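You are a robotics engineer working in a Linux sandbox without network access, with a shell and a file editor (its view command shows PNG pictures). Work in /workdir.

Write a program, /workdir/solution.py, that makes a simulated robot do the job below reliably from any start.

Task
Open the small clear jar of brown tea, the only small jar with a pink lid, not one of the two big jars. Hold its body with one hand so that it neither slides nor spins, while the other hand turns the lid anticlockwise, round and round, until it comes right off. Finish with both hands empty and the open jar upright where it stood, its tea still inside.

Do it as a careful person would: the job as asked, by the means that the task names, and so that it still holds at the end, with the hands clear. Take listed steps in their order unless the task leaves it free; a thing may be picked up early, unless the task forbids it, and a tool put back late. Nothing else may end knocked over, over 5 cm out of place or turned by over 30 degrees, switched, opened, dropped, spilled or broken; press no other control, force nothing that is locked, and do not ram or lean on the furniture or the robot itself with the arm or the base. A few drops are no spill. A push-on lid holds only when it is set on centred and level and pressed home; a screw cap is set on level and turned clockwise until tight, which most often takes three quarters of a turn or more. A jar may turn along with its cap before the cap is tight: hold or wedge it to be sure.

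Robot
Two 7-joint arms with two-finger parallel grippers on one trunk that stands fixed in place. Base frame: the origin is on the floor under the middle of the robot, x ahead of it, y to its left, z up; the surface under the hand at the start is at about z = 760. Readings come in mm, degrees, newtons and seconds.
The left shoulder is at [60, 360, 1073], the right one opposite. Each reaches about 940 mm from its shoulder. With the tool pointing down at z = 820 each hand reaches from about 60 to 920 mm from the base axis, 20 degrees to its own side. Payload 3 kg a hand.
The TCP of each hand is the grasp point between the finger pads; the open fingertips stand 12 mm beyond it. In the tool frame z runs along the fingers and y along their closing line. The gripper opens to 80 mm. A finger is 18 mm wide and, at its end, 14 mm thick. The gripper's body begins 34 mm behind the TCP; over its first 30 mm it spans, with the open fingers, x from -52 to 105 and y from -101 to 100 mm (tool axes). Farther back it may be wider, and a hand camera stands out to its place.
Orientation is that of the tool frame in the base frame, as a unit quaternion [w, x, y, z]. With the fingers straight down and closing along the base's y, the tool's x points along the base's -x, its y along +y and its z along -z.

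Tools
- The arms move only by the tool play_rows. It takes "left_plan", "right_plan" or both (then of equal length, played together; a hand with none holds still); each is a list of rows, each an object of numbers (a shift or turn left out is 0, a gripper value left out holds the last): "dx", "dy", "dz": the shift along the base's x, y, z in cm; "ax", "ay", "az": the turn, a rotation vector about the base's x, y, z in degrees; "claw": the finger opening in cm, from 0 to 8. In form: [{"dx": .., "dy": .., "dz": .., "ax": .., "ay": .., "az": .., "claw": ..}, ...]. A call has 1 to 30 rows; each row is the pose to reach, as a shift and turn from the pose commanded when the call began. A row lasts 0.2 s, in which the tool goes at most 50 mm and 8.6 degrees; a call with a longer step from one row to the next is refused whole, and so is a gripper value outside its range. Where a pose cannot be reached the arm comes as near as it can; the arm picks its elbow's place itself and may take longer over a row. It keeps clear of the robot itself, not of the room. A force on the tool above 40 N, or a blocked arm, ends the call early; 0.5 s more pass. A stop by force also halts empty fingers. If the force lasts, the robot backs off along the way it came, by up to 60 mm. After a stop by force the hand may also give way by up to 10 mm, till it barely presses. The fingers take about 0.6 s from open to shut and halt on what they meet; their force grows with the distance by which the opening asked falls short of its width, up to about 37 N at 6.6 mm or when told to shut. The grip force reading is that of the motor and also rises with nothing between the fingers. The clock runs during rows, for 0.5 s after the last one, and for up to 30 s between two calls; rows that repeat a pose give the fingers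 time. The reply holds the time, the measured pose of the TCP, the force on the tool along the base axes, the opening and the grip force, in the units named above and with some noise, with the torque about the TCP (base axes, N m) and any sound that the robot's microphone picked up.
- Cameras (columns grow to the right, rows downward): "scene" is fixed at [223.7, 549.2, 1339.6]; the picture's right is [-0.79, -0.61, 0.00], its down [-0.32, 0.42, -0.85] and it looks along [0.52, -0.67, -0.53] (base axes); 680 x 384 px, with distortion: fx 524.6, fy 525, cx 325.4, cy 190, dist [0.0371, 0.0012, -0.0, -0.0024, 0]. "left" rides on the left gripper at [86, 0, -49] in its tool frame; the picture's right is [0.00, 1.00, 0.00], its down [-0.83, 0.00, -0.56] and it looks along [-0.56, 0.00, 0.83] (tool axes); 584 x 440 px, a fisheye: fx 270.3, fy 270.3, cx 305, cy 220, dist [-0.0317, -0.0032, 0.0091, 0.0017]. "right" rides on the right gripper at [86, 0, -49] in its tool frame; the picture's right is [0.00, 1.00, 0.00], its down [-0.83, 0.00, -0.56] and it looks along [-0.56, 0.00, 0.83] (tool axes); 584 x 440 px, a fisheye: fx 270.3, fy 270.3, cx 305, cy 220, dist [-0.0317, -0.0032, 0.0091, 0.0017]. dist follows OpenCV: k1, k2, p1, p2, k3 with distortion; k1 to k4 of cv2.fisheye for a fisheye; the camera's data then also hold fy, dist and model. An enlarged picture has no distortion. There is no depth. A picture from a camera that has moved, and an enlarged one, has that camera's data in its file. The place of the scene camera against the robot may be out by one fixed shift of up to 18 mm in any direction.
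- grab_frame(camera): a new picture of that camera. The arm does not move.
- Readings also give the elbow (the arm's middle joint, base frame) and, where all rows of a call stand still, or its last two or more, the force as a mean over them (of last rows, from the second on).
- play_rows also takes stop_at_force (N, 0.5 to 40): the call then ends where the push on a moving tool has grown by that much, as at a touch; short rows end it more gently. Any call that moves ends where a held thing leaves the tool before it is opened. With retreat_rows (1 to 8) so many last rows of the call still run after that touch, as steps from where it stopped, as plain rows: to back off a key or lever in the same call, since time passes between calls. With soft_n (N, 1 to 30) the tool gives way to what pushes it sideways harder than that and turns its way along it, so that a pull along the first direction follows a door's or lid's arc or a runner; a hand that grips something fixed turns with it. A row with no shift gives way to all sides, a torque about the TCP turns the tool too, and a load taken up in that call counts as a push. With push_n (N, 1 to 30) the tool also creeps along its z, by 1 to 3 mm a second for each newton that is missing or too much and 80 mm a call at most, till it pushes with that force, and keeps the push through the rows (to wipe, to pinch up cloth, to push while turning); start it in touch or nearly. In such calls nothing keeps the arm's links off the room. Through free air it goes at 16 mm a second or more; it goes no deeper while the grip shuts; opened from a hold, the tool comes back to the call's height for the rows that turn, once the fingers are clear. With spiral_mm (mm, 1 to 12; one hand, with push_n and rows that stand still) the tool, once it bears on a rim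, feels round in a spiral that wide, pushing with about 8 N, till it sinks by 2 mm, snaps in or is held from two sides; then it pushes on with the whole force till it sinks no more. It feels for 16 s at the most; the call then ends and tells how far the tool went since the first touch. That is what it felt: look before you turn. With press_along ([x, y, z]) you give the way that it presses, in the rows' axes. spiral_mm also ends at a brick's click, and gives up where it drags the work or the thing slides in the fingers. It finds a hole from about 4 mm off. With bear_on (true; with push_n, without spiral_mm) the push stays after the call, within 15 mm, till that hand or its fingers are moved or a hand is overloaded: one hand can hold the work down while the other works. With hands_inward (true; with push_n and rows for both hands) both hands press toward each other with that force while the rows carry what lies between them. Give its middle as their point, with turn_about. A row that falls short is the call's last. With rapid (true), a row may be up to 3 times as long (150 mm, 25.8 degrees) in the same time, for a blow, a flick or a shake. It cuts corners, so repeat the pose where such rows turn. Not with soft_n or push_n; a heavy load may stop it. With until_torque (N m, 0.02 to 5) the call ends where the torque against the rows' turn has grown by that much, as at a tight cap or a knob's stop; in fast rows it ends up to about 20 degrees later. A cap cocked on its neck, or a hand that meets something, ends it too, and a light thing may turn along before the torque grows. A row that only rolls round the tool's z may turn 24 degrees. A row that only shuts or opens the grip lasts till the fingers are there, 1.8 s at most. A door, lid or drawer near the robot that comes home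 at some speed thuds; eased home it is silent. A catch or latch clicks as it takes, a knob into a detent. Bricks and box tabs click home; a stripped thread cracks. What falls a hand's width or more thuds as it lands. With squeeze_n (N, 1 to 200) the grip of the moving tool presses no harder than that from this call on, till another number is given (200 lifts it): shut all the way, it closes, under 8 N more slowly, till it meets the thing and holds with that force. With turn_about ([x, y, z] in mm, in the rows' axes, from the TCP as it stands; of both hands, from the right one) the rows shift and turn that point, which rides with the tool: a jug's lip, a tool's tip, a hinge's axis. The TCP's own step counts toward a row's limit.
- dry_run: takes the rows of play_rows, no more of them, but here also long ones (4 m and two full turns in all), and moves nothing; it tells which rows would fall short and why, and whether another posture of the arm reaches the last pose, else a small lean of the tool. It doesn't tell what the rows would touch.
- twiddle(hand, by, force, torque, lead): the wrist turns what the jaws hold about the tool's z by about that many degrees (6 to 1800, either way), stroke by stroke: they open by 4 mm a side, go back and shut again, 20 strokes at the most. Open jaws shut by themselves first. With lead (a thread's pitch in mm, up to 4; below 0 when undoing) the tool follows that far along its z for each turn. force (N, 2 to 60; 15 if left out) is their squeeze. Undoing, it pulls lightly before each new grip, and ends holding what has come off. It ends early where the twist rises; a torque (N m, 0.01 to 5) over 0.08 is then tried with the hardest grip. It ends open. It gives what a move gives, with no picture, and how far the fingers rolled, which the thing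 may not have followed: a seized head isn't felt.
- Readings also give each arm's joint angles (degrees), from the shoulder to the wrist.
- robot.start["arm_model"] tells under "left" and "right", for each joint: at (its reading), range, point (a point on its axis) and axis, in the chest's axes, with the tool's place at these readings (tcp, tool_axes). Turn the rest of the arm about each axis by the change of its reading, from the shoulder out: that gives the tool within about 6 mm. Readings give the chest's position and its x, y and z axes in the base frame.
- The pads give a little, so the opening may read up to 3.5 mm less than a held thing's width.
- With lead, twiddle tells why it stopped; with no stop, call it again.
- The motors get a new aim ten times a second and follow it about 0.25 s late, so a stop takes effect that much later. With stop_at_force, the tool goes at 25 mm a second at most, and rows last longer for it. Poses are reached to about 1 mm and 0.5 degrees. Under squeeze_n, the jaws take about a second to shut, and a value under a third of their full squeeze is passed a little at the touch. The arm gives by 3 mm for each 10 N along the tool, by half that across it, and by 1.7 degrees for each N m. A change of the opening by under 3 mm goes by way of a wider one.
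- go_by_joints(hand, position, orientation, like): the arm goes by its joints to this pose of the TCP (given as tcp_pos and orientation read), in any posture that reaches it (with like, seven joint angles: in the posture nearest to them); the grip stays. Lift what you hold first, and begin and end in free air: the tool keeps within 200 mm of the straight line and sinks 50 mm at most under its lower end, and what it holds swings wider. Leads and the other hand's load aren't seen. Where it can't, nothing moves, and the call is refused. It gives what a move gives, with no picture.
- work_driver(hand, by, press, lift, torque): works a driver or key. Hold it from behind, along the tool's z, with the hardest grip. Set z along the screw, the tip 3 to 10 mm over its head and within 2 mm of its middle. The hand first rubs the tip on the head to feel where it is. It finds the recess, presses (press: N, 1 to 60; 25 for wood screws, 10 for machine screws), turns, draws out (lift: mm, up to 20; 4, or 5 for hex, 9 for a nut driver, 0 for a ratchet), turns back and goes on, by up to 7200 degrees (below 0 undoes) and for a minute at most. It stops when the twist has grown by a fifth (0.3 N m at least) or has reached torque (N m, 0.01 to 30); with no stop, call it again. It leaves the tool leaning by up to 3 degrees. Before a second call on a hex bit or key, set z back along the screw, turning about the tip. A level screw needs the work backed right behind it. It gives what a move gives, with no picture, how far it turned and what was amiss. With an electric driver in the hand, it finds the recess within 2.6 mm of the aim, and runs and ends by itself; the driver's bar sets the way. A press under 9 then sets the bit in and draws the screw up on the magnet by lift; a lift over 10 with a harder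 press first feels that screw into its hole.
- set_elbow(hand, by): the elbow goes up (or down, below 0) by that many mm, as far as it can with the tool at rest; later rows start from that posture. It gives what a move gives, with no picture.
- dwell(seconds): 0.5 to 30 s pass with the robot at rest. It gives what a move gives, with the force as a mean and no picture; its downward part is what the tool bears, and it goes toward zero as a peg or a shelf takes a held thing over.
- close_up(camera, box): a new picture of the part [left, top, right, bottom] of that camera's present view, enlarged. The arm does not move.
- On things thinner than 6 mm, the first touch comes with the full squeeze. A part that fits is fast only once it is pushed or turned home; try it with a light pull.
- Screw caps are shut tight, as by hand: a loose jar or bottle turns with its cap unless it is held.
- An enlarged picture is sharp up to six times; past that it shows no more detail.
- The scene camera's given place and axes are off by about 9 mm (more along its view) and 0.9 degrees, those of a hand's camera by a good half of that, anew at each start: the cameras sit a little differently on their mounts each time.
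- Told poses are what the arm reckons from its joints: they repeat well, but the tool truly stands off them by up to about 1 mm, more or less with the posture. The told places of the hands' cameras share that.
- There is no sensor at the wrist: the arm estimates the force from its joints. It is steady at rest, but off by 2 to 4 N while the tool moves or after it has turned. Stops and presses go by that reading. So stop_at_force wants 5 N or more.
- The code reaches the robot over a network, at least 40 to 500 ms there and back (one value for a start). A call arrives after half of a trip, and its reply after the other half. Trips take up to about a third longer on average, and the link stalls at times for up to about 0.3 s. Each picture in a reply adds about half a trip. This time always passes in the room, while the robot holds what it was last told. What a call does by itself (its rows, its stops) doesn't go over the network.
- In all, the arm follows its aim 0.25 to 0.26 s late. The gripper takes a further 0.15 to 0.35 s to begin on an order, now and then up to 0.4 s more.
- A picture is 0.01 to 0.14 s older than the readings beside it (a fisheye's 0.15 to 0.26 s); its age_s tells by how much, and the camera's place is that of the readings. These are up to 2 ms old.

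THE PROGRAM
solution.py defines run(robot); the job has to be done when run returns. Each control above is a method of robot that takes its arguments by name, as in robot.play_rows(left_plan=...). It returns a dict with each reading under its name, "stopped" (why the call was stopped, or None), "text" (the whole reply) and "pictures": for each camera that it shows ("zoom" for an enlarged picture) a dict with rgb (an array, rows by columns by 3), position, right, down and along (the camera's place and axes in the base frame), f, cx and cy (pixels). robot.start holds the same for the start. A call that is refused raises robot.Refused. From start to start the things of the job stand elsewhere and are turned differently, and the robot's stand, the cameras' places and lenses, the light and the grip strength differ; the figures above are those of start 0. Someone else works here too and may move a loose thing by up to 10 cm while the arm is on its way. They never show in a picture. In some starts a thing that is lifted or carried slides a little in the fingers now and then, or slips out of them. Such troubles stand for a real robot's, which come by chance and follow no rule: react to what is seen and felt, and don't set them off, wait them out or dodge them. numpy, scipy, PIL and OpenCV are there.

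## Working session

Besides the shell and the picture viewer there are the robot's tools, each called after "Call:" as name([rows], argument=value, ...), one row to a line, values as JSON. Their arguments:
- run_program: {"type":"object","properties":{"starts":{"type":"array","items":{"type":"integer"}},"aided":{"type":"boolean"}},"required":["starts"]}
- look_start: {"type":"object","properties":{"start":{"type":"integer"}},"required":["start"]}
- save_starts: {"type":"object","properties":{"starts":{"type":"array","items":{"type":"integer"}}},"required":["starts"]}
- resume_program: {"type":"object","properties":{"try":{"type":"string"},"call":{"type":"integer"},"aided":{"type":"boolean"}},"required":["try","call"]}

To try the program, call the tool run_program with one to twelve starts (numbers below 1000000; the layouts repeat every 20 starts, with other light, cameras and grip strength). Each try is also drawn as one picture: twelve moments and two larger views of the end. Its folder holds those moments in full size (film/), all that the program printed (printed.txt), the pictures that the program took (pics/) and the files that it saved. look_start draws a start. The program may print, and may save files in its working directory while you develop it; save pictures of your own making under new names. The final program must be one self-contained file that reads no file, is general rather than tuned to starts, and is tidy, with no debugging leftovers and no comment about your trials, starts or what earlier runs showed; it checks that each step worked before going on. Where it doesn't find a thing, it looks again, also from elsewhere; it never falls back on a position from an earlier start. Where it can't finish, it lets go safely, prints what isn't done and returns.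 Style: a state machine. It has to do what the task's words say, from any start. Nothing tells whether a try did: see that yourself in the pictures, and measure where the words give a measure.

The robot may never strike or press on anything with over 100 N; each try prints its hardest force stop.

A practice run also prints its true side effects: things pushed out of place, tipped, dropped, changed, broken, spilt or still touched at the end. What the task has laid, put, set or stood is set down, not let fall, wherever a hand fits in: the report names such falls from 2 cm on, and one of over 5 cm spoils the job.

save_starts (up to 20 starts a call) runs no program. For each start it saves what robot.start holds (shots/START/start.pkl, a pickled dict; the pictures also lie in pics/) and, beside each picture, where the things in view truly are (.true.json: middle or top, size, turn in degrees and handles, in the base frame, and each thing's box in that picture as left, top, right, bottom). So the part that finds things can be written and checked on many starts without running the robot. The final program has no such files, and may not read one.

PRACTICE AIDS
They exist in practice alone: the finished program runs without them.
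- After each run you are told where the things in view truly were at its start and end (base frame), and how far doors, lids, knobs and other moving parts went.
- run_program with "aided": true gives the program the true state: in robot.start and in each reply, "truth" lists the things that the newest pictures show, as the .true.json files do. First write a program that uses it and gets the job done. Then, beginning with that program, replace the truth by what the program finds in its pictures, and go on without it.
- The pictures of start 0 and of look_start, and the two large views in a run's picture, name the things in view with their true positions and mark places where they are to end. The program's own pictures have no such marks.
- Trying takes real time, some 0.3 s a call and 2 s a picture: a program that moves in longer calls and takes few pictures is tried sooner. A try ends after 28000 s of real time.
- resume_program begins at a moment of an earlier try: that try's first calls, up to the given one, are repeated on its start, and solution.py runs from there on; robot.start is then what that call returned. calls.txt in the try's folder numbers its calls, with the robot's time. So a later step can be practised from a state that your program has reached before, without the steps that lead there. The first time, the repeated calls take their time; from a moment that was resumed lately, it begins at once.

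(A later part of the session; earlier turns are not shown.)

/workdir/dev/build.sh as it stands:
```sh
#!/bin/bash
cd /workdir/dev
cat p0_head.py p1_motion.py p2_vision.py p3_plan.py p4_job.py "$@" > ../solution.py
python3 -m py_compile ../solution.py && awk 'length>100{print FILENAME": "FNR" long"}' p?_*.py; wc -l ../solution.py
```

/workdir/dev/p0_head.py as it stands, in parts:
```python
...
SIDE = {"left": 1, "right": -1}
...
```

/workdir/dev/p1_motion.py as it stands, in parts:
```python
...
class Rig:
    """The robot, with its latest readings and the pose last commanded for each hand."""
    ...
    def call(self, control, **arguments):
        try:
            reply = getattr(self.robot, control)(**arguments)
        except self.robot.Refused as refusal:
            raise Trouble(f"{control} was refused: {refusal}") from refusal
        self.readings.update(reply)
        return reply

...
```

Call:
run_program(starts=[3420,71861,520342,9083,264704,88125,640966,1507,733228,45649])

```text
start 3420: the program ran to its end; ended at 203 s after 106 calls; force stops 0; side effects: none; picture: runs/034_start3420/film.png
truly, at the start (base frame, mm): filled brown tea jar middle [694.0, 131.0, 812.0], turned 84.0 degrees; dial middle [550.0, -250.0, 808.0], turned to 0.0 degrees (shut 0.0, open 355.0); tongs middle [561.0, 305.0, 775.0], turned -90.0 degrees; small screw lid middle [694.0, 131.0, 860.0], turned 84.0 degrees; kitchen timer middle [550.0, -250.0, 777.0], turned -90.0 degrees; open packing jar middle [775.0, -165.0, 812.0], turned -75.0 degrees; small screw lid middle [710.0, -90.0, 767.0], turned -90.0 degrees; syrup pump middle [953.0, -80.0, 924.0], slid to -0.0 (shut 0.0, open 13.0); tea scoop middle [795.0, -350.0, 777.0], turned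 -8.0 degrees; wide funnel middle [890.0, -235.0, 798.0], turned -90.0 degrees
truly, at the end (base frame, mm): filled brown tea jar middle [694.0, 130.0, 812.0], turned 84.0 degrees; small screw lid middle [575.0, 567.0, 767.0], turned -6.0 degrees; stalk end middle [689.0, 541.0, 761.0], turned -55.0 degrees; leaf crumb middle [750.0, 170.0, 761.0], turned -80.0 degrees; leaf crumb middle [708.0, 620.0, 761.0], turned 10.0 degrees; tongs middle [561.0, 305.0, 775.0], turned -90.0 degrees; stalk end middle [690.0, 714.0, 761.0], turned 10.0 degrees; leaf crumb middle [745.0, 675.0, 761.0], turned -70.0 degrees; leaf crumb middle [722.0, 410.0, 761.0], turned -40.0 degrees; small screw lid middle [710.0, -90.0, 767.0], turned -90.0 degrees; stalk end middle [702.0, 348.0, 761.0], turned 60.0 degrees; leaf jar middle [838.0, 791.0, 886.0], turned -78.0 degrees; syrup pump middle [953.0, -80.0, 924.0], slid to -0.0 (shut 0.0, open 13.0); open packing jar middle [775.0, -165.0, 812.0], turned -75.0 degrees; herb tray middle [891.0, 544.0, 782.0], turned -90.0 degrees; filter bag pack middle [981.0, 112.0, 797.0]
truly, parts that move: dial turns from 0 (shut) to 355 (open) degrees: 0 at the start, 0 to 0 on the way, 0 at the end; syrup pump slides from 0 (shut) to 13 (open) mm: -0 at the start, -0 to -0 on the way, -0 at the end; scale tare button slides from 0 (shut) to 2 (open) mm: -0 at the start, -0 to -0 on the way, -0 at the end; scale power button slides from 0 (shut) to 2 (open) mm: -0 at the start, -0 to -0 on the way, -0 at the end
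Done: lid taken off, lid on the table, open jar standing.

start 71861: the program ran to its end; ended at 251 s after 106 calls; force stops 0; side effects: none; picture: runs/034_start71861/film.png
truly, at the start (base frame, mm): filled brown tea jar middle [425.0, -150.0, 812.0], turned 19.0 degrees; small screw lid middle [425.0, -150.0, 860.0], turned 19.0 degrees; tongs middle [511.0, 255.0, 775.0], turned -90.0 degrees; small screw lid middle [660.0, -140.0, 767.0], turned -90.0 degrees; dial middle [500.0, -300.0, 808.0], turned to 0.0 degrees (shut 0.0, open 355.0); kitchen timer middle [500.0, -300.0, 777.0], turned -90.0 degrees; open packing jar middle [725.0, -215.0, 812.0], turned -75.0 degrees; batch card middle [685.0, -650.0, 761.0], turned -87.0 degrees; tea scoop middle [745.0, -400.0, 777.0], turned -8.0 degrees
truly, at the end (base frame, mm): filled brown tea jar middle [425.0, -150.0, 812.0], turned 19.0 degrees; small screw lid middle [644.0, -6.0, 767.0], turned -71.0 degrees; small screw lid middle [660.0, -140.0, 767.0], turned -90.0 degrees; syrup pump middle [903.0, -130.0, 924.0], slid to -0.0 (shut 0.0, open 13.0); scale tare button middle [821.0, 36.0, 777.0], slid to -0.0 (shut 0.0, open 2.0); open packing jar middle [725.0, -215.0, 812.0], turned -75.0 degrees; dial middle [500.0, -300.0, 808.0], turned to 0.0 degrees (shut 0.0, open 355.0); scale power button middle [843.0, 36.0, 777.0], slid to -0.0 (shut 0.0, open 2.0); kitchen timer middle [500.0, -300.0, 777.0], turned -90.0 degrees; syrup bottle middle [920.0, -130.0, 826.0], turned -90.0 degrees; filter bag pack middle [931.0, 62.0, 797.0]; weighing tub middle [933.0, 62.0, 803.0], turned -92.0 degrees; kitchen scale middle [909.0, 50.0, 770.0], turned -90.0 degrees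; tongs middle [511.0, 255.0, 775.0], turned -90.0 degrees; wide funnel middle [840.0, -285.0, 798.0], turned -90.0 degrees; small screw lid middle [965.0, -250.0, 860.0], turned -75.0 degrees
truly, parts that move: dial turns from 0 (shut) to 355 (open) degrees: 0 at the start, 0 to 0 on the way, 0 at the end; scale tare button slides from 0 (shut) to 2 (open) mm: -0 at the start, -0 to -0 on the way, -0 at the end; scale power button slides from 0 (shut) to 2 (open) mm: -0 at the start, -0 to -0 on the way, -0 at the end; syrup pump slides from 0 (shut) to 13 (open) mm: -0 at the start, -0 to -0 on the way, -0 at the end
Done: lid taken off, lid on the table, open jar standing.

start 520342: the program ran to its end; ended at 208 s after 106 calls; force stops 0; side effects: none; picture: runs/034_start520342/film.png
truly, at the start (base frame, mm): filled brown tea jar middle [738.0, 42.0, 812.0], turned 121.0 degrees; dial middle [600.0, -250.0, 808.0], turned to 0.0 degrees (shut 0.0, open 355.0); kitchen timer middle [600.0, -250.0, 777.0], turned -90.0 degrees; tongs middle [611.0, 305.0, 775.0], turned -90.0 degrees; small screw lid middle [760.0, -90.0, 767.0], turned -90.0 degrees; small screw lid middle [738.0, 42.0, 860.0], turned 121.0 degrees; open packing jar middle [825.0, -165.0, 812.0], turned -75.0 degrees; tea scoop middle [845.0, -350.0, 777.0], turned -8.0 degrees
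truly, at the end (base frame, mm): filled brown tea jar middle [739.0, 40.0, 812.0], turned 122.0 degrees; small screw lid middle [558.0, 561.0, 767.0], turned 35.0 degrees; small screw lid middle [760.0, -90.0, 767.0], turned -90.0 degrees; stalk end middle [739.0, 541.0, 761.0], turned -55.0 degrees; leaf crumb middle [752.0, 490.0, 761.0], turned 70.0 degrees; leaf crumb middle [758.0, 620.0, 761.0], turned 10.0 degrees; open packing jar middle [825.0, -165.0, 812.0], turned -75.0 degrees; tongs middle [611.0, 305.0, 775.0], turned -90.0 degrees; leaf crumb middle [765.0, 270.0, 761.0], turned 30.0 degrees; stalk end middle [740.0, 714.0, 761.0], turned 10.0 degrees; syrup pump middle [1003.0, -80.0, 924.0], slid to -0.0 (shut 0.0, open 13.0); leaf crumb middle [772.0, 410.0, 761.0], turned -40.0 degrees; leaf crumb middle [795.0, 675.0, 761.0], turned -70.0 degrees; dial middle [600.0, -250.0, 808.0], turned to 0.0 degrees (shut 0.0, open 355.0); stalk end middle [752.0, 348.0, 761.0], turned 60.0 degrees; kitchen timer middle [600.0, -250.0, 777.0], turned -90.0 degrees
truly, parts that move: dial turns from 0 (shut) to 355 (open) degrees: 0 at the start, 0 to 0 on the way, 0 at the end; syrup pump slides from 0 (shut) to 13 (open) mm: -0 at the start, -0 to -0 on the way, -0 at the end; scale tare button slides from 0 (shut) to 2 (open) mm: -0 at the start, -0 to -0 on the way, -0 at the end; scale power button slides from 0 (shut) to 2 (open) mm: -0 at the start, -0 to -0 on the way, -0 at the end
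Done: lid taken off, lid on the table, open jar standing.

start 9083: the program ran to its end; ended at 225 s after 106 calls; force stops 0; side effects: none; picture: runs/034_start9083/film.png
truly, at the start (base frame, mm): filled brown tea jar middle [552.0, -40.0, 812.0], turned 16.0 degrees; dial middle [550.0, -200.0, 808.0], turned to 0.0 degrees (shut 0.0, open 355.0); small screw lid middle [552.0, -40.0, 860.0], turned 16.0 degrees; kitchen timer middle [550.0, -200.0, 777.0], turned -90.0 degrees; tongs middle [561.0, 355.0, 775.0], turned -90.0 degrees; tea scoop middle [795.0, -300.0, 777.0], turned -8.0 degrees; small screw lid middle [710.0, -40.0, 767.0], turned -90.0 degrees; open packing jar middle [775.0, -115.0, 812.0], turned -75.0 degrees; batch card middle [735.0, -550.0, 761.0], turned -87.0 degrees; scale tare button middle [871.0, 136.0, 777.0], slid to -0.0 (shut 0.0, open 2.0); scale power button middle [893.0, 136.0, 777.0], slid to -0.0 (shut 0.0, open 2.0); wide funnel middle [890.0, -185.0, 798.0], turned -90.0 degrees
truly, at the end (base frame, mm): filled brown tea jar middle [552.0, -40.0, 812.0], turned 16.0 degrees; small screw lid middle [492.0, -401.0, 767.0], turned -75.0 degrees; dial middle [550.0, -200.0, 808.0], turned to 0.0 degrees (shut 0.0, open 355.0); kitchen timer middle [550.0, -200.0, 777.0], turned -90.0 degrees; small screw lid middle [710.0, -40.0, 767.0], turned -90.0 degrees; open packing jar middle [775.0, -115.0, 812.0], turned -75.0 degrees; batch card middle [735.0, -550.0, 761.0], turned -87.0 degrees; tea scoop middle [795.0, -300.0, 777.0], turned -8.0 degrees
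truly, parts that move: dial turns from 0 (shut) to 355 (open) degrees: 0 at the start, 0 to 0 on the way, 0 at the end; scale tare button slides from 0 (shut) to 2 (open) mm: -0 at the start, -0 to -0 on the way, -0 at the end; scale power button slides from 0 (shut) to 2 (open) mm: -0 at the start, -0 to -0 on the way, -0 at the end; syrup pump slides from 0 (shut) to 13 (open) mm: -0 at the start, -0 to -0 on the way, -0 at the end
Done: lid taken off, lid on the table, open jar standing.

start 264704: the program ran to its end; ended at 212 s after 105 calls; force stops 0; side effects: none; picture: runs/034_start264704/film.png
truly, at the start (base frame, mm): filled brown tea jar middle [595.0, 13.0, 812.0], turned 104.0 degrees; dial middle [600.0, -250.0, 808.0], turned to 0.0 degrees (shut 0.0, open 355.0); tongs middle [611.0, 305.0, 775.0], turned -90.0 degrees; kitchen timer middle [600.0, -250.0, 777.0], turned -90.0 degrees; stalk end middle [752.0, 348.0, 761.0], turned 60.0 degrees; small screw lid middle [595.0, 13.0, 860.0], turned 104.0 degrees; open packing jar middle [825.0, -165.0, 812.0], turned -75.0 degrees; small screw lid middle [760.0, -90.0, 767.0], turned -90.0 degrees; tea scoop middle [845.0, -350.0, 777.0], turned -8.0 degrees; stalk tray middle [966.0, 314.0, 782.0], turned -90.0 degrees
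truly, at the end (base frame, mm): filled brown tea jar middle [595.0, 13.0, 812.0], turned 104.0 degrees; small screw lid middle [720.0, 81.0, 767.0], turned 14.0 degrees; small screw lid middle [760.0, -90.0, 767.0], turned -90.0 degrees; scale tare button middle [921.0, 85.0, 777.0], slid to -0.0 (shut 0.0, open 2.0); syrup pump middle [1003.0, -80.0, 924.0], slid to -0.0 (shut 0.0, open 13.0); scale power button middle [943.0, 85.0, 777.0], slid to -0.0 (shut 0.0, open 2.0); dial middle [600.0, -250.0, 808.0], turned to 0.0 degrees (shut 0.0, open 355.0); open packing jar middle [825.0, -165.0, 812.0], turned -75.0 degrees; tongs middle [611.0, 305.0, 775.0], turned -90.0 degrees; kitchen timer middle [600.0, -250.0, 777.0], turned -90.0 degrees; stalk end middle [752.0, 348.0, 761.0], turned 60.0 degrees; filter bag pack middle [1031.0, 112.0, 797.0]; weighing tub middle [1033.0, 112.0, 803.0], turned -92.0 degrees; kitchen scale middle [1009.0, 100.0, 770.0], turned -90.0 degrees; syrup bottle middle [1020.0, -80.0, 826.0], turned -90.0 degrees; stalk tray middle [966.0, 314.0, 782.0], turned -90.0 degrees
truly, parts that move: dial turns from 0 (shut) to 355 (open) degrees: 0 at the start, 0 to 0 on the way, 0 at the end; syrup pump slides from 0 (shut) to 13 (open) mm: -0 at the start, -0 to -0 on the way, -0 at the end; scale tare button slides from 0 (shut) to 2 (open) mm: -0 at the start, -0 to -0 on the way, -0 at the end; scale power button slides from 0 (shut) to 2 (open) mm: -0 at the start, -0 to -0 on the way, -0 at the end
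Done: lid taken off, lid on the table, open jar standing.

start 88125: the program ran to its end; ended at 240 s after 116 calls; force stops 0; side effects: none; picture: runs/034_start88125/film.png
truly, at the start (base frame, mm): filled brown tea jar middle [388.0, -35.0, 812.0], turned -106.0 degrees; dial middle [500.0, -250.0, 808.0], turned to 0.0 degrees (shut 0.0, open 355.0); kitchen timer middle [500.0, -250.0, 777.0], turned -90.0 degrees; tongs middle [511.0, 305.0, 775.0], turned -90.0 degrees; open packing jar middle [725.0, -165.0, 812.0], turned -75.0 degrees; small screw lid middle [388.0, -35.0, 860.0], turned -106.0 degrees; tea scoop middle [745.0, -350.0, 777.0], turned -8.0 degrees; stalk tray middle [866.0, 314.0, 782.0], turned -90.0 degrees; small screw lid middle [660.0, -90.0, 767.0], turned -90.0 degrees; scale tare button middle [821.0, 85.0, 777.0], slid to -0.0 (shut 0.0, open 2.0); stalk end middle [639.0, 541.0, 761.0], turned -55.0 degrees; wide funnel middle [840.0, -235.0, 798.0], turned -90.0 degrees; filter bag pack middle [931.0, 112.0, 797.0]; weighing tub middle [933.0, 112.0, 803.0], turned -92.0 degrees; kitchen scale middle [909.0, 100.0, 770.0], turned -90.0 degrees; herb tray middle [841.0, 544.0, 782.0], turned -90.0 degrees
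truly, at the end (base frame, mm): filled brown tea jar middle [388.0, -36.0, 812.0], turned -106.0 degrees; small screw lid middle [538.0, 55.0, 767.0], turned 166.0 degrees; small screw lid middle [660.0, -90.0, 767.0], turned -90.0 degrees; leaf crumb middle [700.0, 170.0, 761.0], turned -80.0 degrees; dial middle [500.0, -250.0, 808.0], turned to 0.0 degrees (shut 0.0, open 355.0); tongs middle [511.0, 305.0, 775.0], turned -90.0 degrees; open packing jar middle [725.0, -165.0, 812.0], turned -75.0 degrees; kitchen timer middle [500.0, -250.0, 777.0], turned -90.0 degrees; scale tare button middle [821.0, 85.0, 777.0], slid to -0.0 (shut 0.0, open 2.0); syrup pump middle [903.0, -80.0, 924.0], slid to -0.0 (shut 0.0, open 13.0); stalk end middle [652.0, 348.0, 761.0], turned 60.0 degrees
truly, parts that move: dial turns from 0 (shut) to 355 (open) degrees: 0 at the start, 0 to 0 on the way, 0 at the end; scale tare button slides from 0 (shut) to 2 (open) mm: -0 at the start, -0 to -0 on the way, -0 at the end; syrup pump slides from 0 (shut) to 13 (open) mm: -0 at the start, -0 to -0 on the way, -0 at the end
LIFT: the right hand did not arrive: stopped in row 4 (right hand): the force on the tool changed by as much as was asked; the commanded pose now lies on the row's line, as far along as the tool got
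Done: lid taken off, lid on the table, open jar standing.

start 640966: the program ran to its end; ended at 198 s after 105 calls; force stops 0; side effects: none; picture: runs/034_start640966/film.png
truly, at the start (base frame, mm): filled brown tea jar middle [509.0, -194.0, 812.0], turned -11.0 degrees; small screw lid middle [509.0, -194.0, 860.0], turned -11.0 degrees; dial middle [600.0, -300.0, 808.0], turned to 0.0 degrees (shut 0.0, open 355.0); kitchen timer middle [600.0, -300.0, 777.0], turned -90.0 degrees; tongs middle [611.0, 255.0, 775.0], turned -90.0 degrees
truly, at the end (base frame, mm): filled brown tea jar middle [510.0, -196.0, 812.0], turned -12.0 degrees; small screw lid middle [644.0, -13.0, 767.0], turned -104.0 degrees; dial middle [600.0, -300.0, 808.0], turned to 0.0 degrees (shut 0.0, open 355.0); small screw lid middle [760.0, -140.0, 767.0], turned -90.0 degrees; kitchen timer middle [600.0, -300.0, 777.0], turned -90.0 degrees; leaf crumb middle [800.0, 120.0, 761.0], turned -80.0 degrees; open packing jar middle [825.0, -215.0, 812.0], turned -75.0 degrees; scale tare button middle [921.0, 36.0, 777.0], slid to -0.0 (shut 0.0, open 2.0); tongs middle [611.0, 255.0, 775.0], turned -90.0 degrees; syrup pump middle [1003.0, -130.0, 924.0], slid to -0.0 (shut 0.0, open 13.0); stalk end middle [752.0, 298.0, 761.0], turned 60.0 degrees
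truly, parts that move: dial turns from 0 (shut) to 355 (open) degrees: 0 at the start, 0 to 0 on the way, 0 at the end; syrup pump slides from 0 (shut) to 13 (open) mm: -0 at the start, -0 to -0 on the way, -0 at the end; scale tare button slides from 0 (shut) to 2 (open) mm: -0 at the start, -0 to -0 on the way, -0 at the end
Done: lid taken off, lid on the table, open jar standing.

start 1507: the program ran to its end; ended at 199 s after 105 calls; force stops 0; side effects: none; picture: runs/034_start1507/film.png
truly, at the start (base frame, mm): filled brown tea jar middle [498.0, 176.0, 812.0], turned -80.0 degrees; small screw lid middle [498.0, 176.0, 860.0], turned -80.0 degrees; dial middle [600.0, -250.0, 808.0], turned to 0.0 degrees (shut 0.0, open 355.0); small screw lid middle [760.0, -90.0, 767.0], turned -90.0 degrees; tongs middle [611.0, 305.0, 775.0], turned -90.0 degrees; kitchen timer middle [600.0, -250.0, 777.0], turned -90.0 degrees; open packing jar middle [825.0, -165.0, 812.0], turned -75.0 degrees; stalk end middle [739.0, 541.0, 761.0], turned -55.0 degrees
truly, at the end (base frame, mm): filled brown tea jar middle [498.0, 176.0, 812.0], turned -80.0 degrees; small screw lid middle [667.0, 83.0, 767.0], turned -170.0 degrees; leaf crumb middle [800.0, 170.0, 761.0], turned -80.0 degrees; small screw lid middle [760.0, -90.0, 767.0], turned -90.0 degrees; tongs middle [611.0, 305.0, 775.0], turned -90.0 degrees; scale tare button middle [921.0, 85.0, 777.0], slid to -0.0 (shut 0.0, open 2.0); open packing jar middle [825.0, -165.0, 812.0], turned -75.0 degrees; scale power button middle [943.0, 85.0, 777.0], slid to -0.0 (shut 0.0, open 2.0); syrup pump middle [1003.0, -80.0, 924.0], slid to -0.0 (shut 0.0, open 13.0); stalk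 end middle [752.0, 348.0, 761.0], turned 60.0 degrees; dial middle [600.0, -250.0, 808.0], turned to 0.0 degrees (shut 0.0, open 355.0); kitchen timer middle [600.0, -250.0, 777.0], turned -90.0 degrees; filter bag pack middle [1031.0, 112.0, 797.0]; weighing tub middle [1033.0, 112.0, 803.0], turned -92.0 degrees; kitchen scale middle [1009.0, 100.0, 770.0], turned -90.0 degrees; leaf crumb middle [772.0, 410.0, 761.0], turned -40.0 degrees
truly, parts that move: dial turns from 0 (shut) to 355 (open) degrees: 0 at the start, 0 to 0 on the way, 0 at the end; scale tare button slides from 0 (shut) to 2 (open) mm: -0 at the start, -0 to -0 on the way, -0 at the end; syrup pump slides from 0 (shut) to 13 (open) mm: -0 at the start, -0 to -0 on the way, -0 at the end; scale power button slides from 0 (shut) to 2 (open) mm: -0 at the start, -0 to -0 on the way, -0 at the end
Done: lid taken off, lid on the table, open jar standing.

start 733228: the program ran to its end; ended at 213 s after 106 calls; force stops 0; side effects: none; picture: runs/034_start733228/film.png
truly, at the start (base frame, mm): filled brown tea jar middle [669.0, 14.0, 812.0], turned -13.0 degrees; dial middle [550.0, -300.0, 808.0], turned to 0.0 degrees (shut 0.0, open 355.0); kitchen timer middle [550.0, -300.0, 777.0], turned -90.0 degrees; tongs middle [561.0, 255.0, 775.0], turned -90.0 degrees; small screw lid middle [669.0, 14.0, 860.0], turned -13.0 degrees; small screw lid middle [710.0, -140.0, 767.0], turned -90.0 degrees; open packing jar middle [775.0, -215.0, 812.0], turned -75.0 degrees; tea scoop middle [795.0, -400.0, 777.0], turned -8.0 degrees
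truly, at the end (base frame, mm): filled brown tea jar middle [669.0, 13.0, 812.0], turned -13.0 degrees; small screw lid middle [475.0, 493.0, 767.0], turned -104.0 degrees; small screw lid middle [710.0, -140.0, 767.0], turned -90.0 degrees; stalk end middle [689.0, 491.0, 761.0], turned -55.0 degrees; tongs middle [561.0, 255.0, 775.0], turned -90.0 degrees; leaf crumb middle [715.0, 220.0, 761.0], turned 30.0 degrees; leaf crumb middle [702.0, 440.0, 761.0], turned 70.0 degrees; open packing jar middle [775.0, -215.0, 812.0], turned -75.0 degrees; leaf crumb middle [708.0, 570.0, 761.0], turned 10.0 degrees; syrup pump middle [953.0, -130.0, 924.0], slid to -0.0 (shut 0.0, open 13.0); dial middle [550.0, -300.0, 808.0], turned to 0.0 degrees (shut 0.0, open 355.0); stalk end middle [690.0, 664.0, 761.0], turned 10.0 degrees; leaf crumb middle [722.0, 360.0, 761.0], turned -40.0 degrees; stalk end middle [702.0, 298.0, 761.0], turned 60.0 degrees; kitchen timer middle [550.0, -300.0, 777.0], turned -90.0 degrees; leaf crumb middle [745.0, 625.0, 761.0], turned -70.0 degrees
truly, parts that move: dial turns from 0 (shut) to 355 (open) degrees: 0 at the start, 0 to 0 on the way, 0 at the end; syrup pump slides from 0 (shut) to 13 (open) mm: -0 at the start, -0 to -0 on the way, -0 at the end; scale tare button slides from 0 (shut) to 2 (open) mm: -0 at the start, -0 to -0 on the way, -0 at the end; scale power button slides from 0 (shut) to 2 (open) mm: -0 at the start, -0 to -0 on the way, -0 at the end
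Done: lid taken off, lid on the table, open jar standing.

start 45649: the program ran to its end; ended at 215 s after 105 calls; force stops 0; side effects: none; picture: runs/034_start45649/film.png
truly, at the start (base frame, mm): filled brown tea jar middle [643.0, 222.0, 812.0], turned -118.0 degrees; tongs middle [561.0, 305.0, 775.0], turned -90.0 degrees; small screw lid middle [643.0, 222.0, 860.0], turned -118.0 degrees; small screw lid middle [710.0, -90.0, 767.0], turned -90.0 degrees; dial middle [550.0, -250.0, 808.0], turned to 0.0 degrees (shut 0.0, open 355.0); kitchen timer middle [550.0, -250.0, 777.0], turned -90.0 degrees; open packing jar middle [775.0, -165.0, 812.0], turned -75.0 degrees; scale tare button middle [871.0, 85.0, 777.0], slid to -0.0 (shut 0.0, open 2.0); syrup pump middle [953.0, -80.0, 924.0], slid to -0.0 (shut 0.0, open 13.0); scale power button middle [893.0, 85.0, 777.0], slid to -0.0 (shut 0.0, open 2.0)
truly, at the end (base frame, mm): filled brown tea jar middle [644.0, 222.0, 812.0], turned -118.0 degrees; small screw lid middle [472.0, 541.0, 767.0], turned 152.0 degrees; tongs middle [561.0, 305.0, 775.0], turned -90.0 degrees; stalk end middle [689.0, 541.0, 761.0], turned -55.0 degrees; scale tare button middle [871.0, 85.0, 777.0], slid to -0.0 (shut 0.0, open 2.0); leaf crumb middle [708.0, 620.0, 761.0], turned 10.0 degrees; small screw lid middle [710.0, -90.0, 767.0], turned -90.0 degrees; scale power button middle [893.0, 85.0, 777.0], slid to -0.0 (shut 0.0, open 2.0); stalk end middle [690.0, 714.0, 761.0], turned 10.0 degrees; leaf crumb middle [745.0, 675.0, 761.0], turned -70.0 degrees; syrup pump middle [953.0, -80.0, 924.0], slid to -0.0 (shut 0.0, open 13.0); stalk tray middle [916.0, 314.0, 782.0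], turned -90.0 degrees; open packing jar middle [775.0, -165.0, 812.0], turned -75.0 degrees; filter bag pack middle [981.0, 112.0, 797.0]; weighing tub middle [983.0, 112.0, 803.0], turned -92.0 degrees; kitchen scale middle [959.0, 100.0, 770.0], turned -90.0 degrees
truly, parts that move: dial turns from 0 (shut) to 355 (open) degrees: 0 at the start, 0 to 0 on the way, 0 at the end; scale tare button slides from 0 (shut) to 2 (open) mm: -0 at the start, -0 to -0 on the way, -0 at the end; syrup pump slides from 0 (shut) to 13 (open) mm: -0 at the start, -0 to -0 on the way, -0 at the end; scale power button slides from 0 (shut) to 2 (open) mm: -0 at the start, -0 to -0 on the way, -0 at the end
Done: lid taken off, lid on the table, open jar standing.
```

View /workdir/runs/034_start88125/film.png

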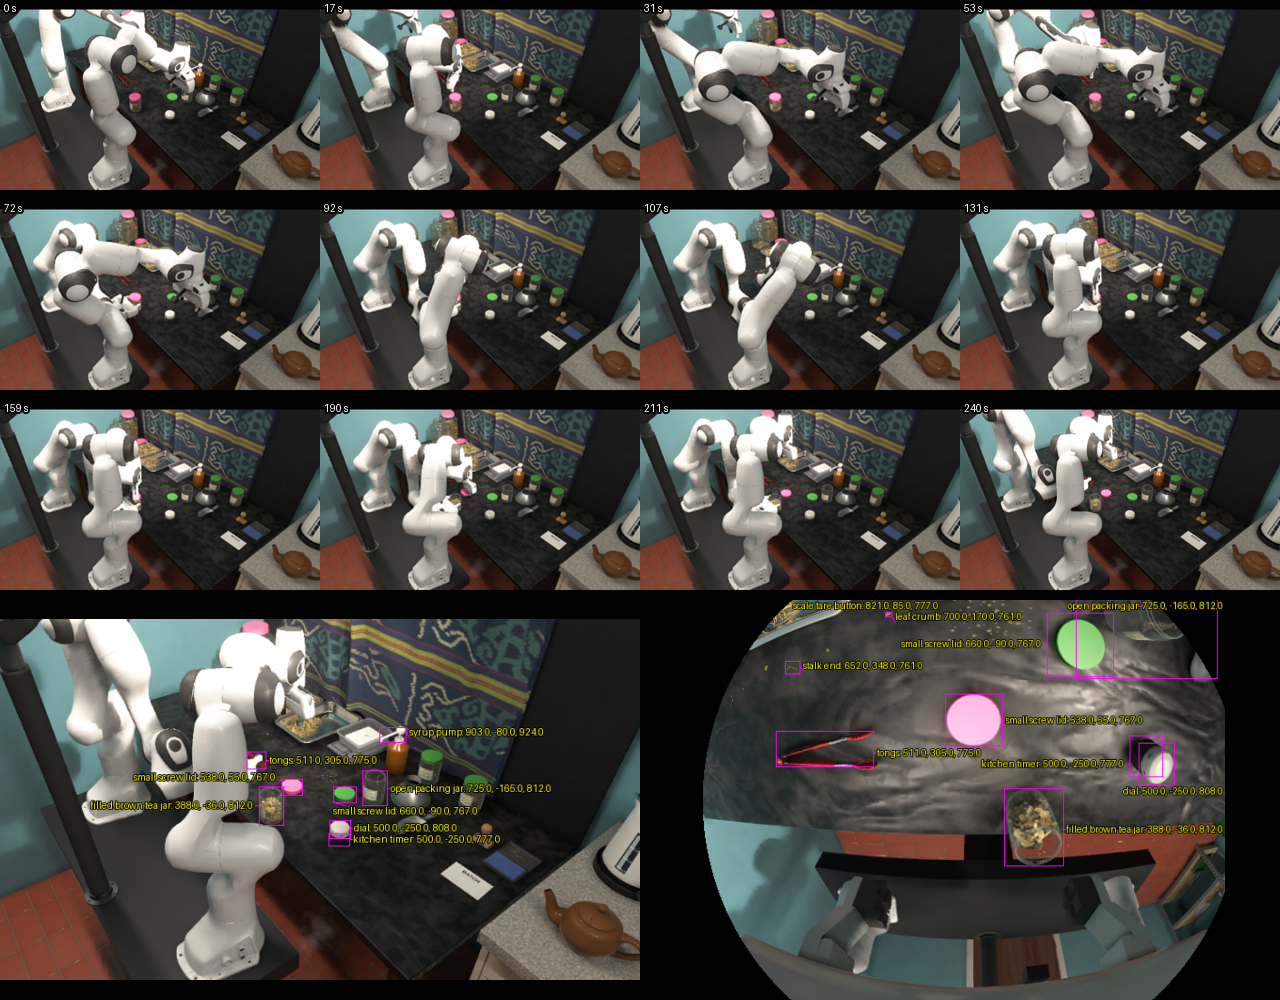

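```bash
cd /workdir/runs && sed -n '36,92p' 034_start88125/calls.txt | awk '{printf "%s:%.1f%s ", $1,$2-p,($4=="play_rows"?"":" "$4); p=$2}'; echo; python3 - <<'EOF'
import glob,re
for f in sorted(glob.glob('0[13]*/trace.txt')):
    L=open(f).read().split('\n'); out=[]
    z=lambda l: float(re.findall(r'\[([^\]]*)\]',l)[0].split(',')[2])
    for i,l in enumerate(L):
        m=re.search(r"\{'(l|r)\w+_plan': \([45], \{'dz': 0.3\}\)",l)
        if m:
            s=1 if m.group(1)=='l' else -1
            try: out.append(round(s*((z(L[i+1])-z(L[i+2]))-(z(L[i-2])-z(L[i-1]))),1))
            except Exception as e: pass
    if out and f[:3]>='018': print(f[:-10],out)
EOF
```

```text
36:78.5 go_by_joints 37:8.2 38:0.2 grab_frame 39:2.1 40:1.6 41:1.7 42:2.0 43:1.8 44:1.1 45:3.9 46:2.8 47:1.5 48:1.3 49:4.1 50:0.2 grab_frame 51:2.5 52:0.2 grab_frame 53:3.2 go_by_joints 54:7.0 55:0.2 grab_frame 56:2.0 57:1.6 58:1.7 59:2.0 60:1.8 61:1.1 62:3.5 63:1.7 64:1.1 65:1.3 66:2.6 67:1.8 68:3.5 69:1.7 70:1.2 71:1.5 72:2.5 73:2.0 74:3.5 75:1.7 76:1.2 77:1.5 78:2.5 79:2.0 80:3.5 81:1.7 82:3.8 83:1.7 84:2.5 85:5.7 86:3.2 87:1.3 88:4.1 89:0.2 grab_frame 90:1.3 91:4.1 92:0.2 grab_frame 
018_start17 [0.0, 0.1, 0.1, 0.1, 0.2, 3.2, 2.7]
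018_start3 [0.3, 0.1, -0.1, -0.2, -0.1, 3.3]
018_start4 [-0.4, 0.2, 0.3, 0.1, 0.4, 2.8]
018_start7 [0.0, 0.1, 0.2, -0.2, -0.1, 3.0]
018_start9 [0.2, -0.2, 0.4, 0.4, 0.0, 2.9]
019_start101 [-0.1, -0.2, 0.2, -0.1, -0.2, 3.1]
019_start103 [-0.1, -0.0, -0.1, -0.0, -0.2, 2.6]
019_start114 [0.3, 0.1, -0.0, -0.1, -0.2, 2.8]
019_start116 [0.2, -0.0, 0.1, 0.1, -0.4, 3.2]
019_start118 [-0.3, 0.1, 0.1, 0.1, 0.0, 2.9]
019_start119 [0.2, 0.0, -0.2, -0.5, 0.0, 2.8]
031_start105 [-0.3, 0.6, 0.1, 0.3, -0.3, 3.3]
031_start106 [0.2, 0.4, 0.0, -0.5, 0.2, 2.7]
031_start108 [-0.3, -0.1, 0.3, 0.2, 0.2, 3.0]
031_start111 [-0.2, -0.2, 0.0, 0.0, -0.0, 2.9]
031_start112 [0.0, 0.2, 0.1, 0.1, 0.0, 3.3]
033_start117 [-0.4, 0.0, -0.3, 0.2, -0.2, 2.7]
```

```bash
cd /workdir/dev && cat > e15.py <<'EOF'

np.set_printoptions(precision=1,suppress=True,linewidth=200)
def run(robot):
    rig=Rig(robot)
    def show(tag):
        r=rig.readings
        print(tag,r['time_s'],r.get('stopped'))
        for h in SIDE: print('   ',*[r[h+x] for x in ('_tcp_pos','_ft_force','_torque','_gripper_width','_joint angles')])
    show('start'); print(robot.start['text'][-500:])
    o=rig.call('grab_frame',camera='left'); print([(t['centre'],t['yaw'],t['tilt']) for t in o['truth'] if t['centre'][0]<420])
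    rig.call('dwell',seconds=1); show('dwell')
EOF
./build.sh e15.py
```

```text
1054 ../solution.py
```

Call:
resume_program(try="034_start88125", call=45, aided=true)

```text
start 88125: the program ran to its end; ended at 103 s after 2 calls; force stops 0; side effects: pack is still touched; pack/cap is still touched; picture: runs/035_start88125/film.png
truly, at the start (base frame, mm): filled brown tea jar middle [388.0, -35.0, 812.0], turned -106.0 degrees; dial middle [500.0, -250.0, 808.0], turned to 0.0 degrees (shut 0.0, open 355.0); kitchen timer middle [500.0, -250.0, 777.0], turned -90.0 degrees; tongs middle [511.0, 305.0, 775.0], turned -90.0 degrees; open packing jar middle [725.0, -165.0, 812.0], turned -75.0 degrees; small screw lid middle [388.0, -35.0, 860.0], turned -106.0 degrees; tea scoop middle [745.0, -350.0, 777.0], turned -8.0 degrees; stalk tray middle [866.0, 314.0, 782.0], turned -90.0 degrees; small screw lid middle [660.0, -90.0, 767.0], turned -90.0 degrees; scale tare button middle [821.0, 85.0, 777.0], slid to -0.0 (shut 0.0, open 2.0); stalk end middle [639.0, 541.0, 761.0], turned -55.0 degrees; wide funnel middle [840.0, -235.0, 798.0], turned -90.0 degrees; filter bag pack middle [931.0, 112.0, 797.0]; weighing tub middle [933.0, 112.0, 803.0], turned -92.0 degrees; kitchen scale middle [909.0, 100.0, 770.0], turned -90.0 degrees; herb tray middle [841.0, 544.0, 782.0], turned -90.0 degrees
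truly, at the end (base frame, mm): filled brown tea jar middle [389.0, -35.0, 813.0], turned -106.0 degrees; small screw lid middle [389.0, -35.0, 861.0], turned -46.0 degrees; dial middle [500.0, -250.0, 808.0], turned to 0.0 degrees (shut 0.0, open 355.0); kitchen timer middle [500.0, -250.0, 777.0], turned -90.0 degrees; small screw lid middle [660.0, -90.0, 767.0], turned -90.0 degrees; open packing jar middle [725.0, -165.0, 812.0], turned -75.0 degrees; tongs middle [511.0, 305.0, 775.0], turned -90.0 degrees
truly, parts that move: dial turns from 0 (shut) to 355 (open) degrees: 0 at the start, 0 to 0 on the way, 0 at the end; scale tare button slides from 0 (shut) to 2 (open) mm: -0 at the start, -0 to -0 on the way, -0 at the end; syrup pump slides from 0 (shut) to 13 (open) mm: -0 at the start, -0 to -0 on the way, -0 at the end
start 101.1 None
    [380.5, -35.1, 833.2] [0.6, 2.8, 0.5] [0.04, 0.04, -0.03] 73.2 [62.1, 37.0, 11.1, 134.7, -110.0, 95.3, -10.5]
    [388.3, -35.4, 869.2] [-1.8, -3.3, 0.5] [0.13, -0.01, -0.17] 73.0 [145.2, -33.1, -105.0, 141.0, -51.6, 42.4, -129.4]
 127.0, 1277.1]
right_tcp_pos: [388.3, -35.4, 869.2]
right_orientation: [0.001, 0.966, 0.259, -0.001]
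right_ft_force: [-1.8, -3.3, 0.5]
right_torque: [0.13, -0.01, -0.17]
right_gripper_width: 73.0
right_finger_force: 29.7
right_joint angles: [145.2, -33.1, -105.0, 141.0, -51.6, 42.4, -129.4]
right_elbow: [261.9, -403.0, 1325.9]
right joints allow a turn about the tool's z of: [260.0, -90.0]
chest position: [-0.1, 0.0, 1073.0]
chest axes: [[1.0, 0.0, 0.0], [0.0, 1.0, -0.0001], [0.0, 0.0001, 1.0]]
[([389.0, -35.0, 813.0], -106.0, 0), ([389.0, -35.0, 861.0], -46.0, 0)]
dwell 103.1 None
    [380.6, -35.1, 833.2] [0.6, 2.8, 0.4] [0.08, 0.04, -0.05] 73.2 [62.1, 37.0, 11.1, 134.7, -110.0, 95.3, -10.5]
    [388.3, -35.4, 869.2] [-1.9, -3.6, 0.2] [0.13, -0.01, -0.15] 73.0 [145.2, -33.1, -105.0, 141.0, -51.6, 42.3, -129.4]
```

Call:
resume_program(try="034_start88125", call=46, aided=true)

```text
start 88125: the program ran to its end; ended at 106 s after 2 calls; force stops 0; side effects: pack is still touched; pack/cap is still touched; picture: runs/036_start88125/film.png
truly, at the start (base frame, mm): filled brown tea jar middle [388.0, -35.0, 812.0], turned -106.0 degrees; dial middle [500.0, -250.0, 808.0], turned to 0.0 degrees (shut 0.0, open 355.0); kitchen timer middle [500.0, -250.0, 777.0], turned -90.0 degrees; tongs middle [511.0, 305.0, 775.0], turned -90.0 degrees; open packing jar middle [725.0, -165.0, 812.0], turned -75.0 degrees; small screw lid middle [388.0, -35.0, 860.0], turned -106.0 degrees; tea scoop middle [745.0, -350.0, 777.0], turned -8.0 degrees; stalk tray middle [866.0, 314.0, 782.0], turned -90.0 degrees; small screw lid middle [660.0, -90.0, 767.0], turned -90.0 degrees; scale tare button middle [821.0, 85.0, 777.0], slid to -0.0 (shut 0.0, open 2.0); stalk end middle [639.0, 541.0, 761.0], turned -55.0 degrees; wide funnel middle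 [840.0, -235.0, 798.0], turned -90.0 degrees; filter bag pack middle [931.0, 112.0, 797.0]; weighing tub middle [933.0, 112.0, 803.0], turned -92.0 degrees; kitchen scale middle [909.0, 100.0, 770.0], turned -90.0 degrees; herb tray middle [841.0, 544.0, 782.0], turned -90.0 degrees
truly, at the end (base frame, mm): filled brown tea jar middle [388.0, -36.0, 813.0], turned -106.0 degrees; small screw lid middle [388.0, -36.0, 861.0], turned -46.0 degrees; dial middle [500.0, -250.0, 808.0], turned to 0.0 degrees (shut 0.0, open 355.0); kitchen timer middle [500.0, -250.0, 777.0], turned -90.0 degrees; small screw lid middle [660.0, -90.0, 767.0], turned -90.0 degrees; open packing jar middle [725.0, -165.0, 812.0], turned -75.0 degrees; tongs middle [511.0, 305.0, 775.0], turned -90.0 degrees
truly, parts that move: dial turns from 0 (shut) to 355 (open) degrees: 0 at the start, 0 to 0 on the way, 0 at the end; scale tare button slides from 0 (shut) to 2 (open) mm: -0 at the start, -0 to -0 on the way, -0 at the end
start 103.9 None
    [379.7, -35.8, 833.1] [-2.1, 1.3, -0.2] [0.21, 0.02, -0.16] 73.2 [62.2, 37.0, 11.2, 134.7, -110.1, 95.4, -10.5]
    [388.8, -35.3, 872.8] [1.4, -0.8, -0.6] [0.0, 0.02, -0.17] 73.0 [144.5, -32.8, -104.1, 141.1, -51.2, 42.6, -129.6]
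ow: [164.9, 127.0, 1277.1]
right_tcp_pos: [388.8, -35.3, 872.8]
right_orientation: [0.001, 0.966, 0.258, 0.0]
right_ft_force: [1.4, -0.8, -0.6]
right_torque: [0.0, 0.02, -0.17]
right_gripper_width: 73.0
right_finger_force: 29.7
right_joint angles: [144.5, -32.8, -104.1, 141.1, -51.2, 42.6, -129.6]
right_elbow: [259.9, -404.0, 1327.9]
right joints allow a turn about the tool's z of: [260.0, -90.0]
chest position: [-0.1, -0.1, 1073.0]
chest axes: [[1.0, 0.0, 0.0], [0.0, 1.0, 0.0], [0.0, 0.0, 1.0]]
[([388.0, -36.0, 812.0], -106.0, 0), ([388.0, -36.0, 861.0], -46.0, 0)]
dwell 106.0 None
    [379.7, -35.8, 833.1] [-2.1, 1.4, -0.2] [0.19, 0.02, -0.18] 73.2 [62.2, 37.0, 11.2, 134.7, -110.1, 95.5, -10.5]
    [388.8, -35.3, 872.8] [1.5, -0.5, -0.7] [-0.01, 0.02, -0.16] 73.0 [144.5, -32.8, -104.1, 141.1, -51.2, 42.6, -129.6]
```

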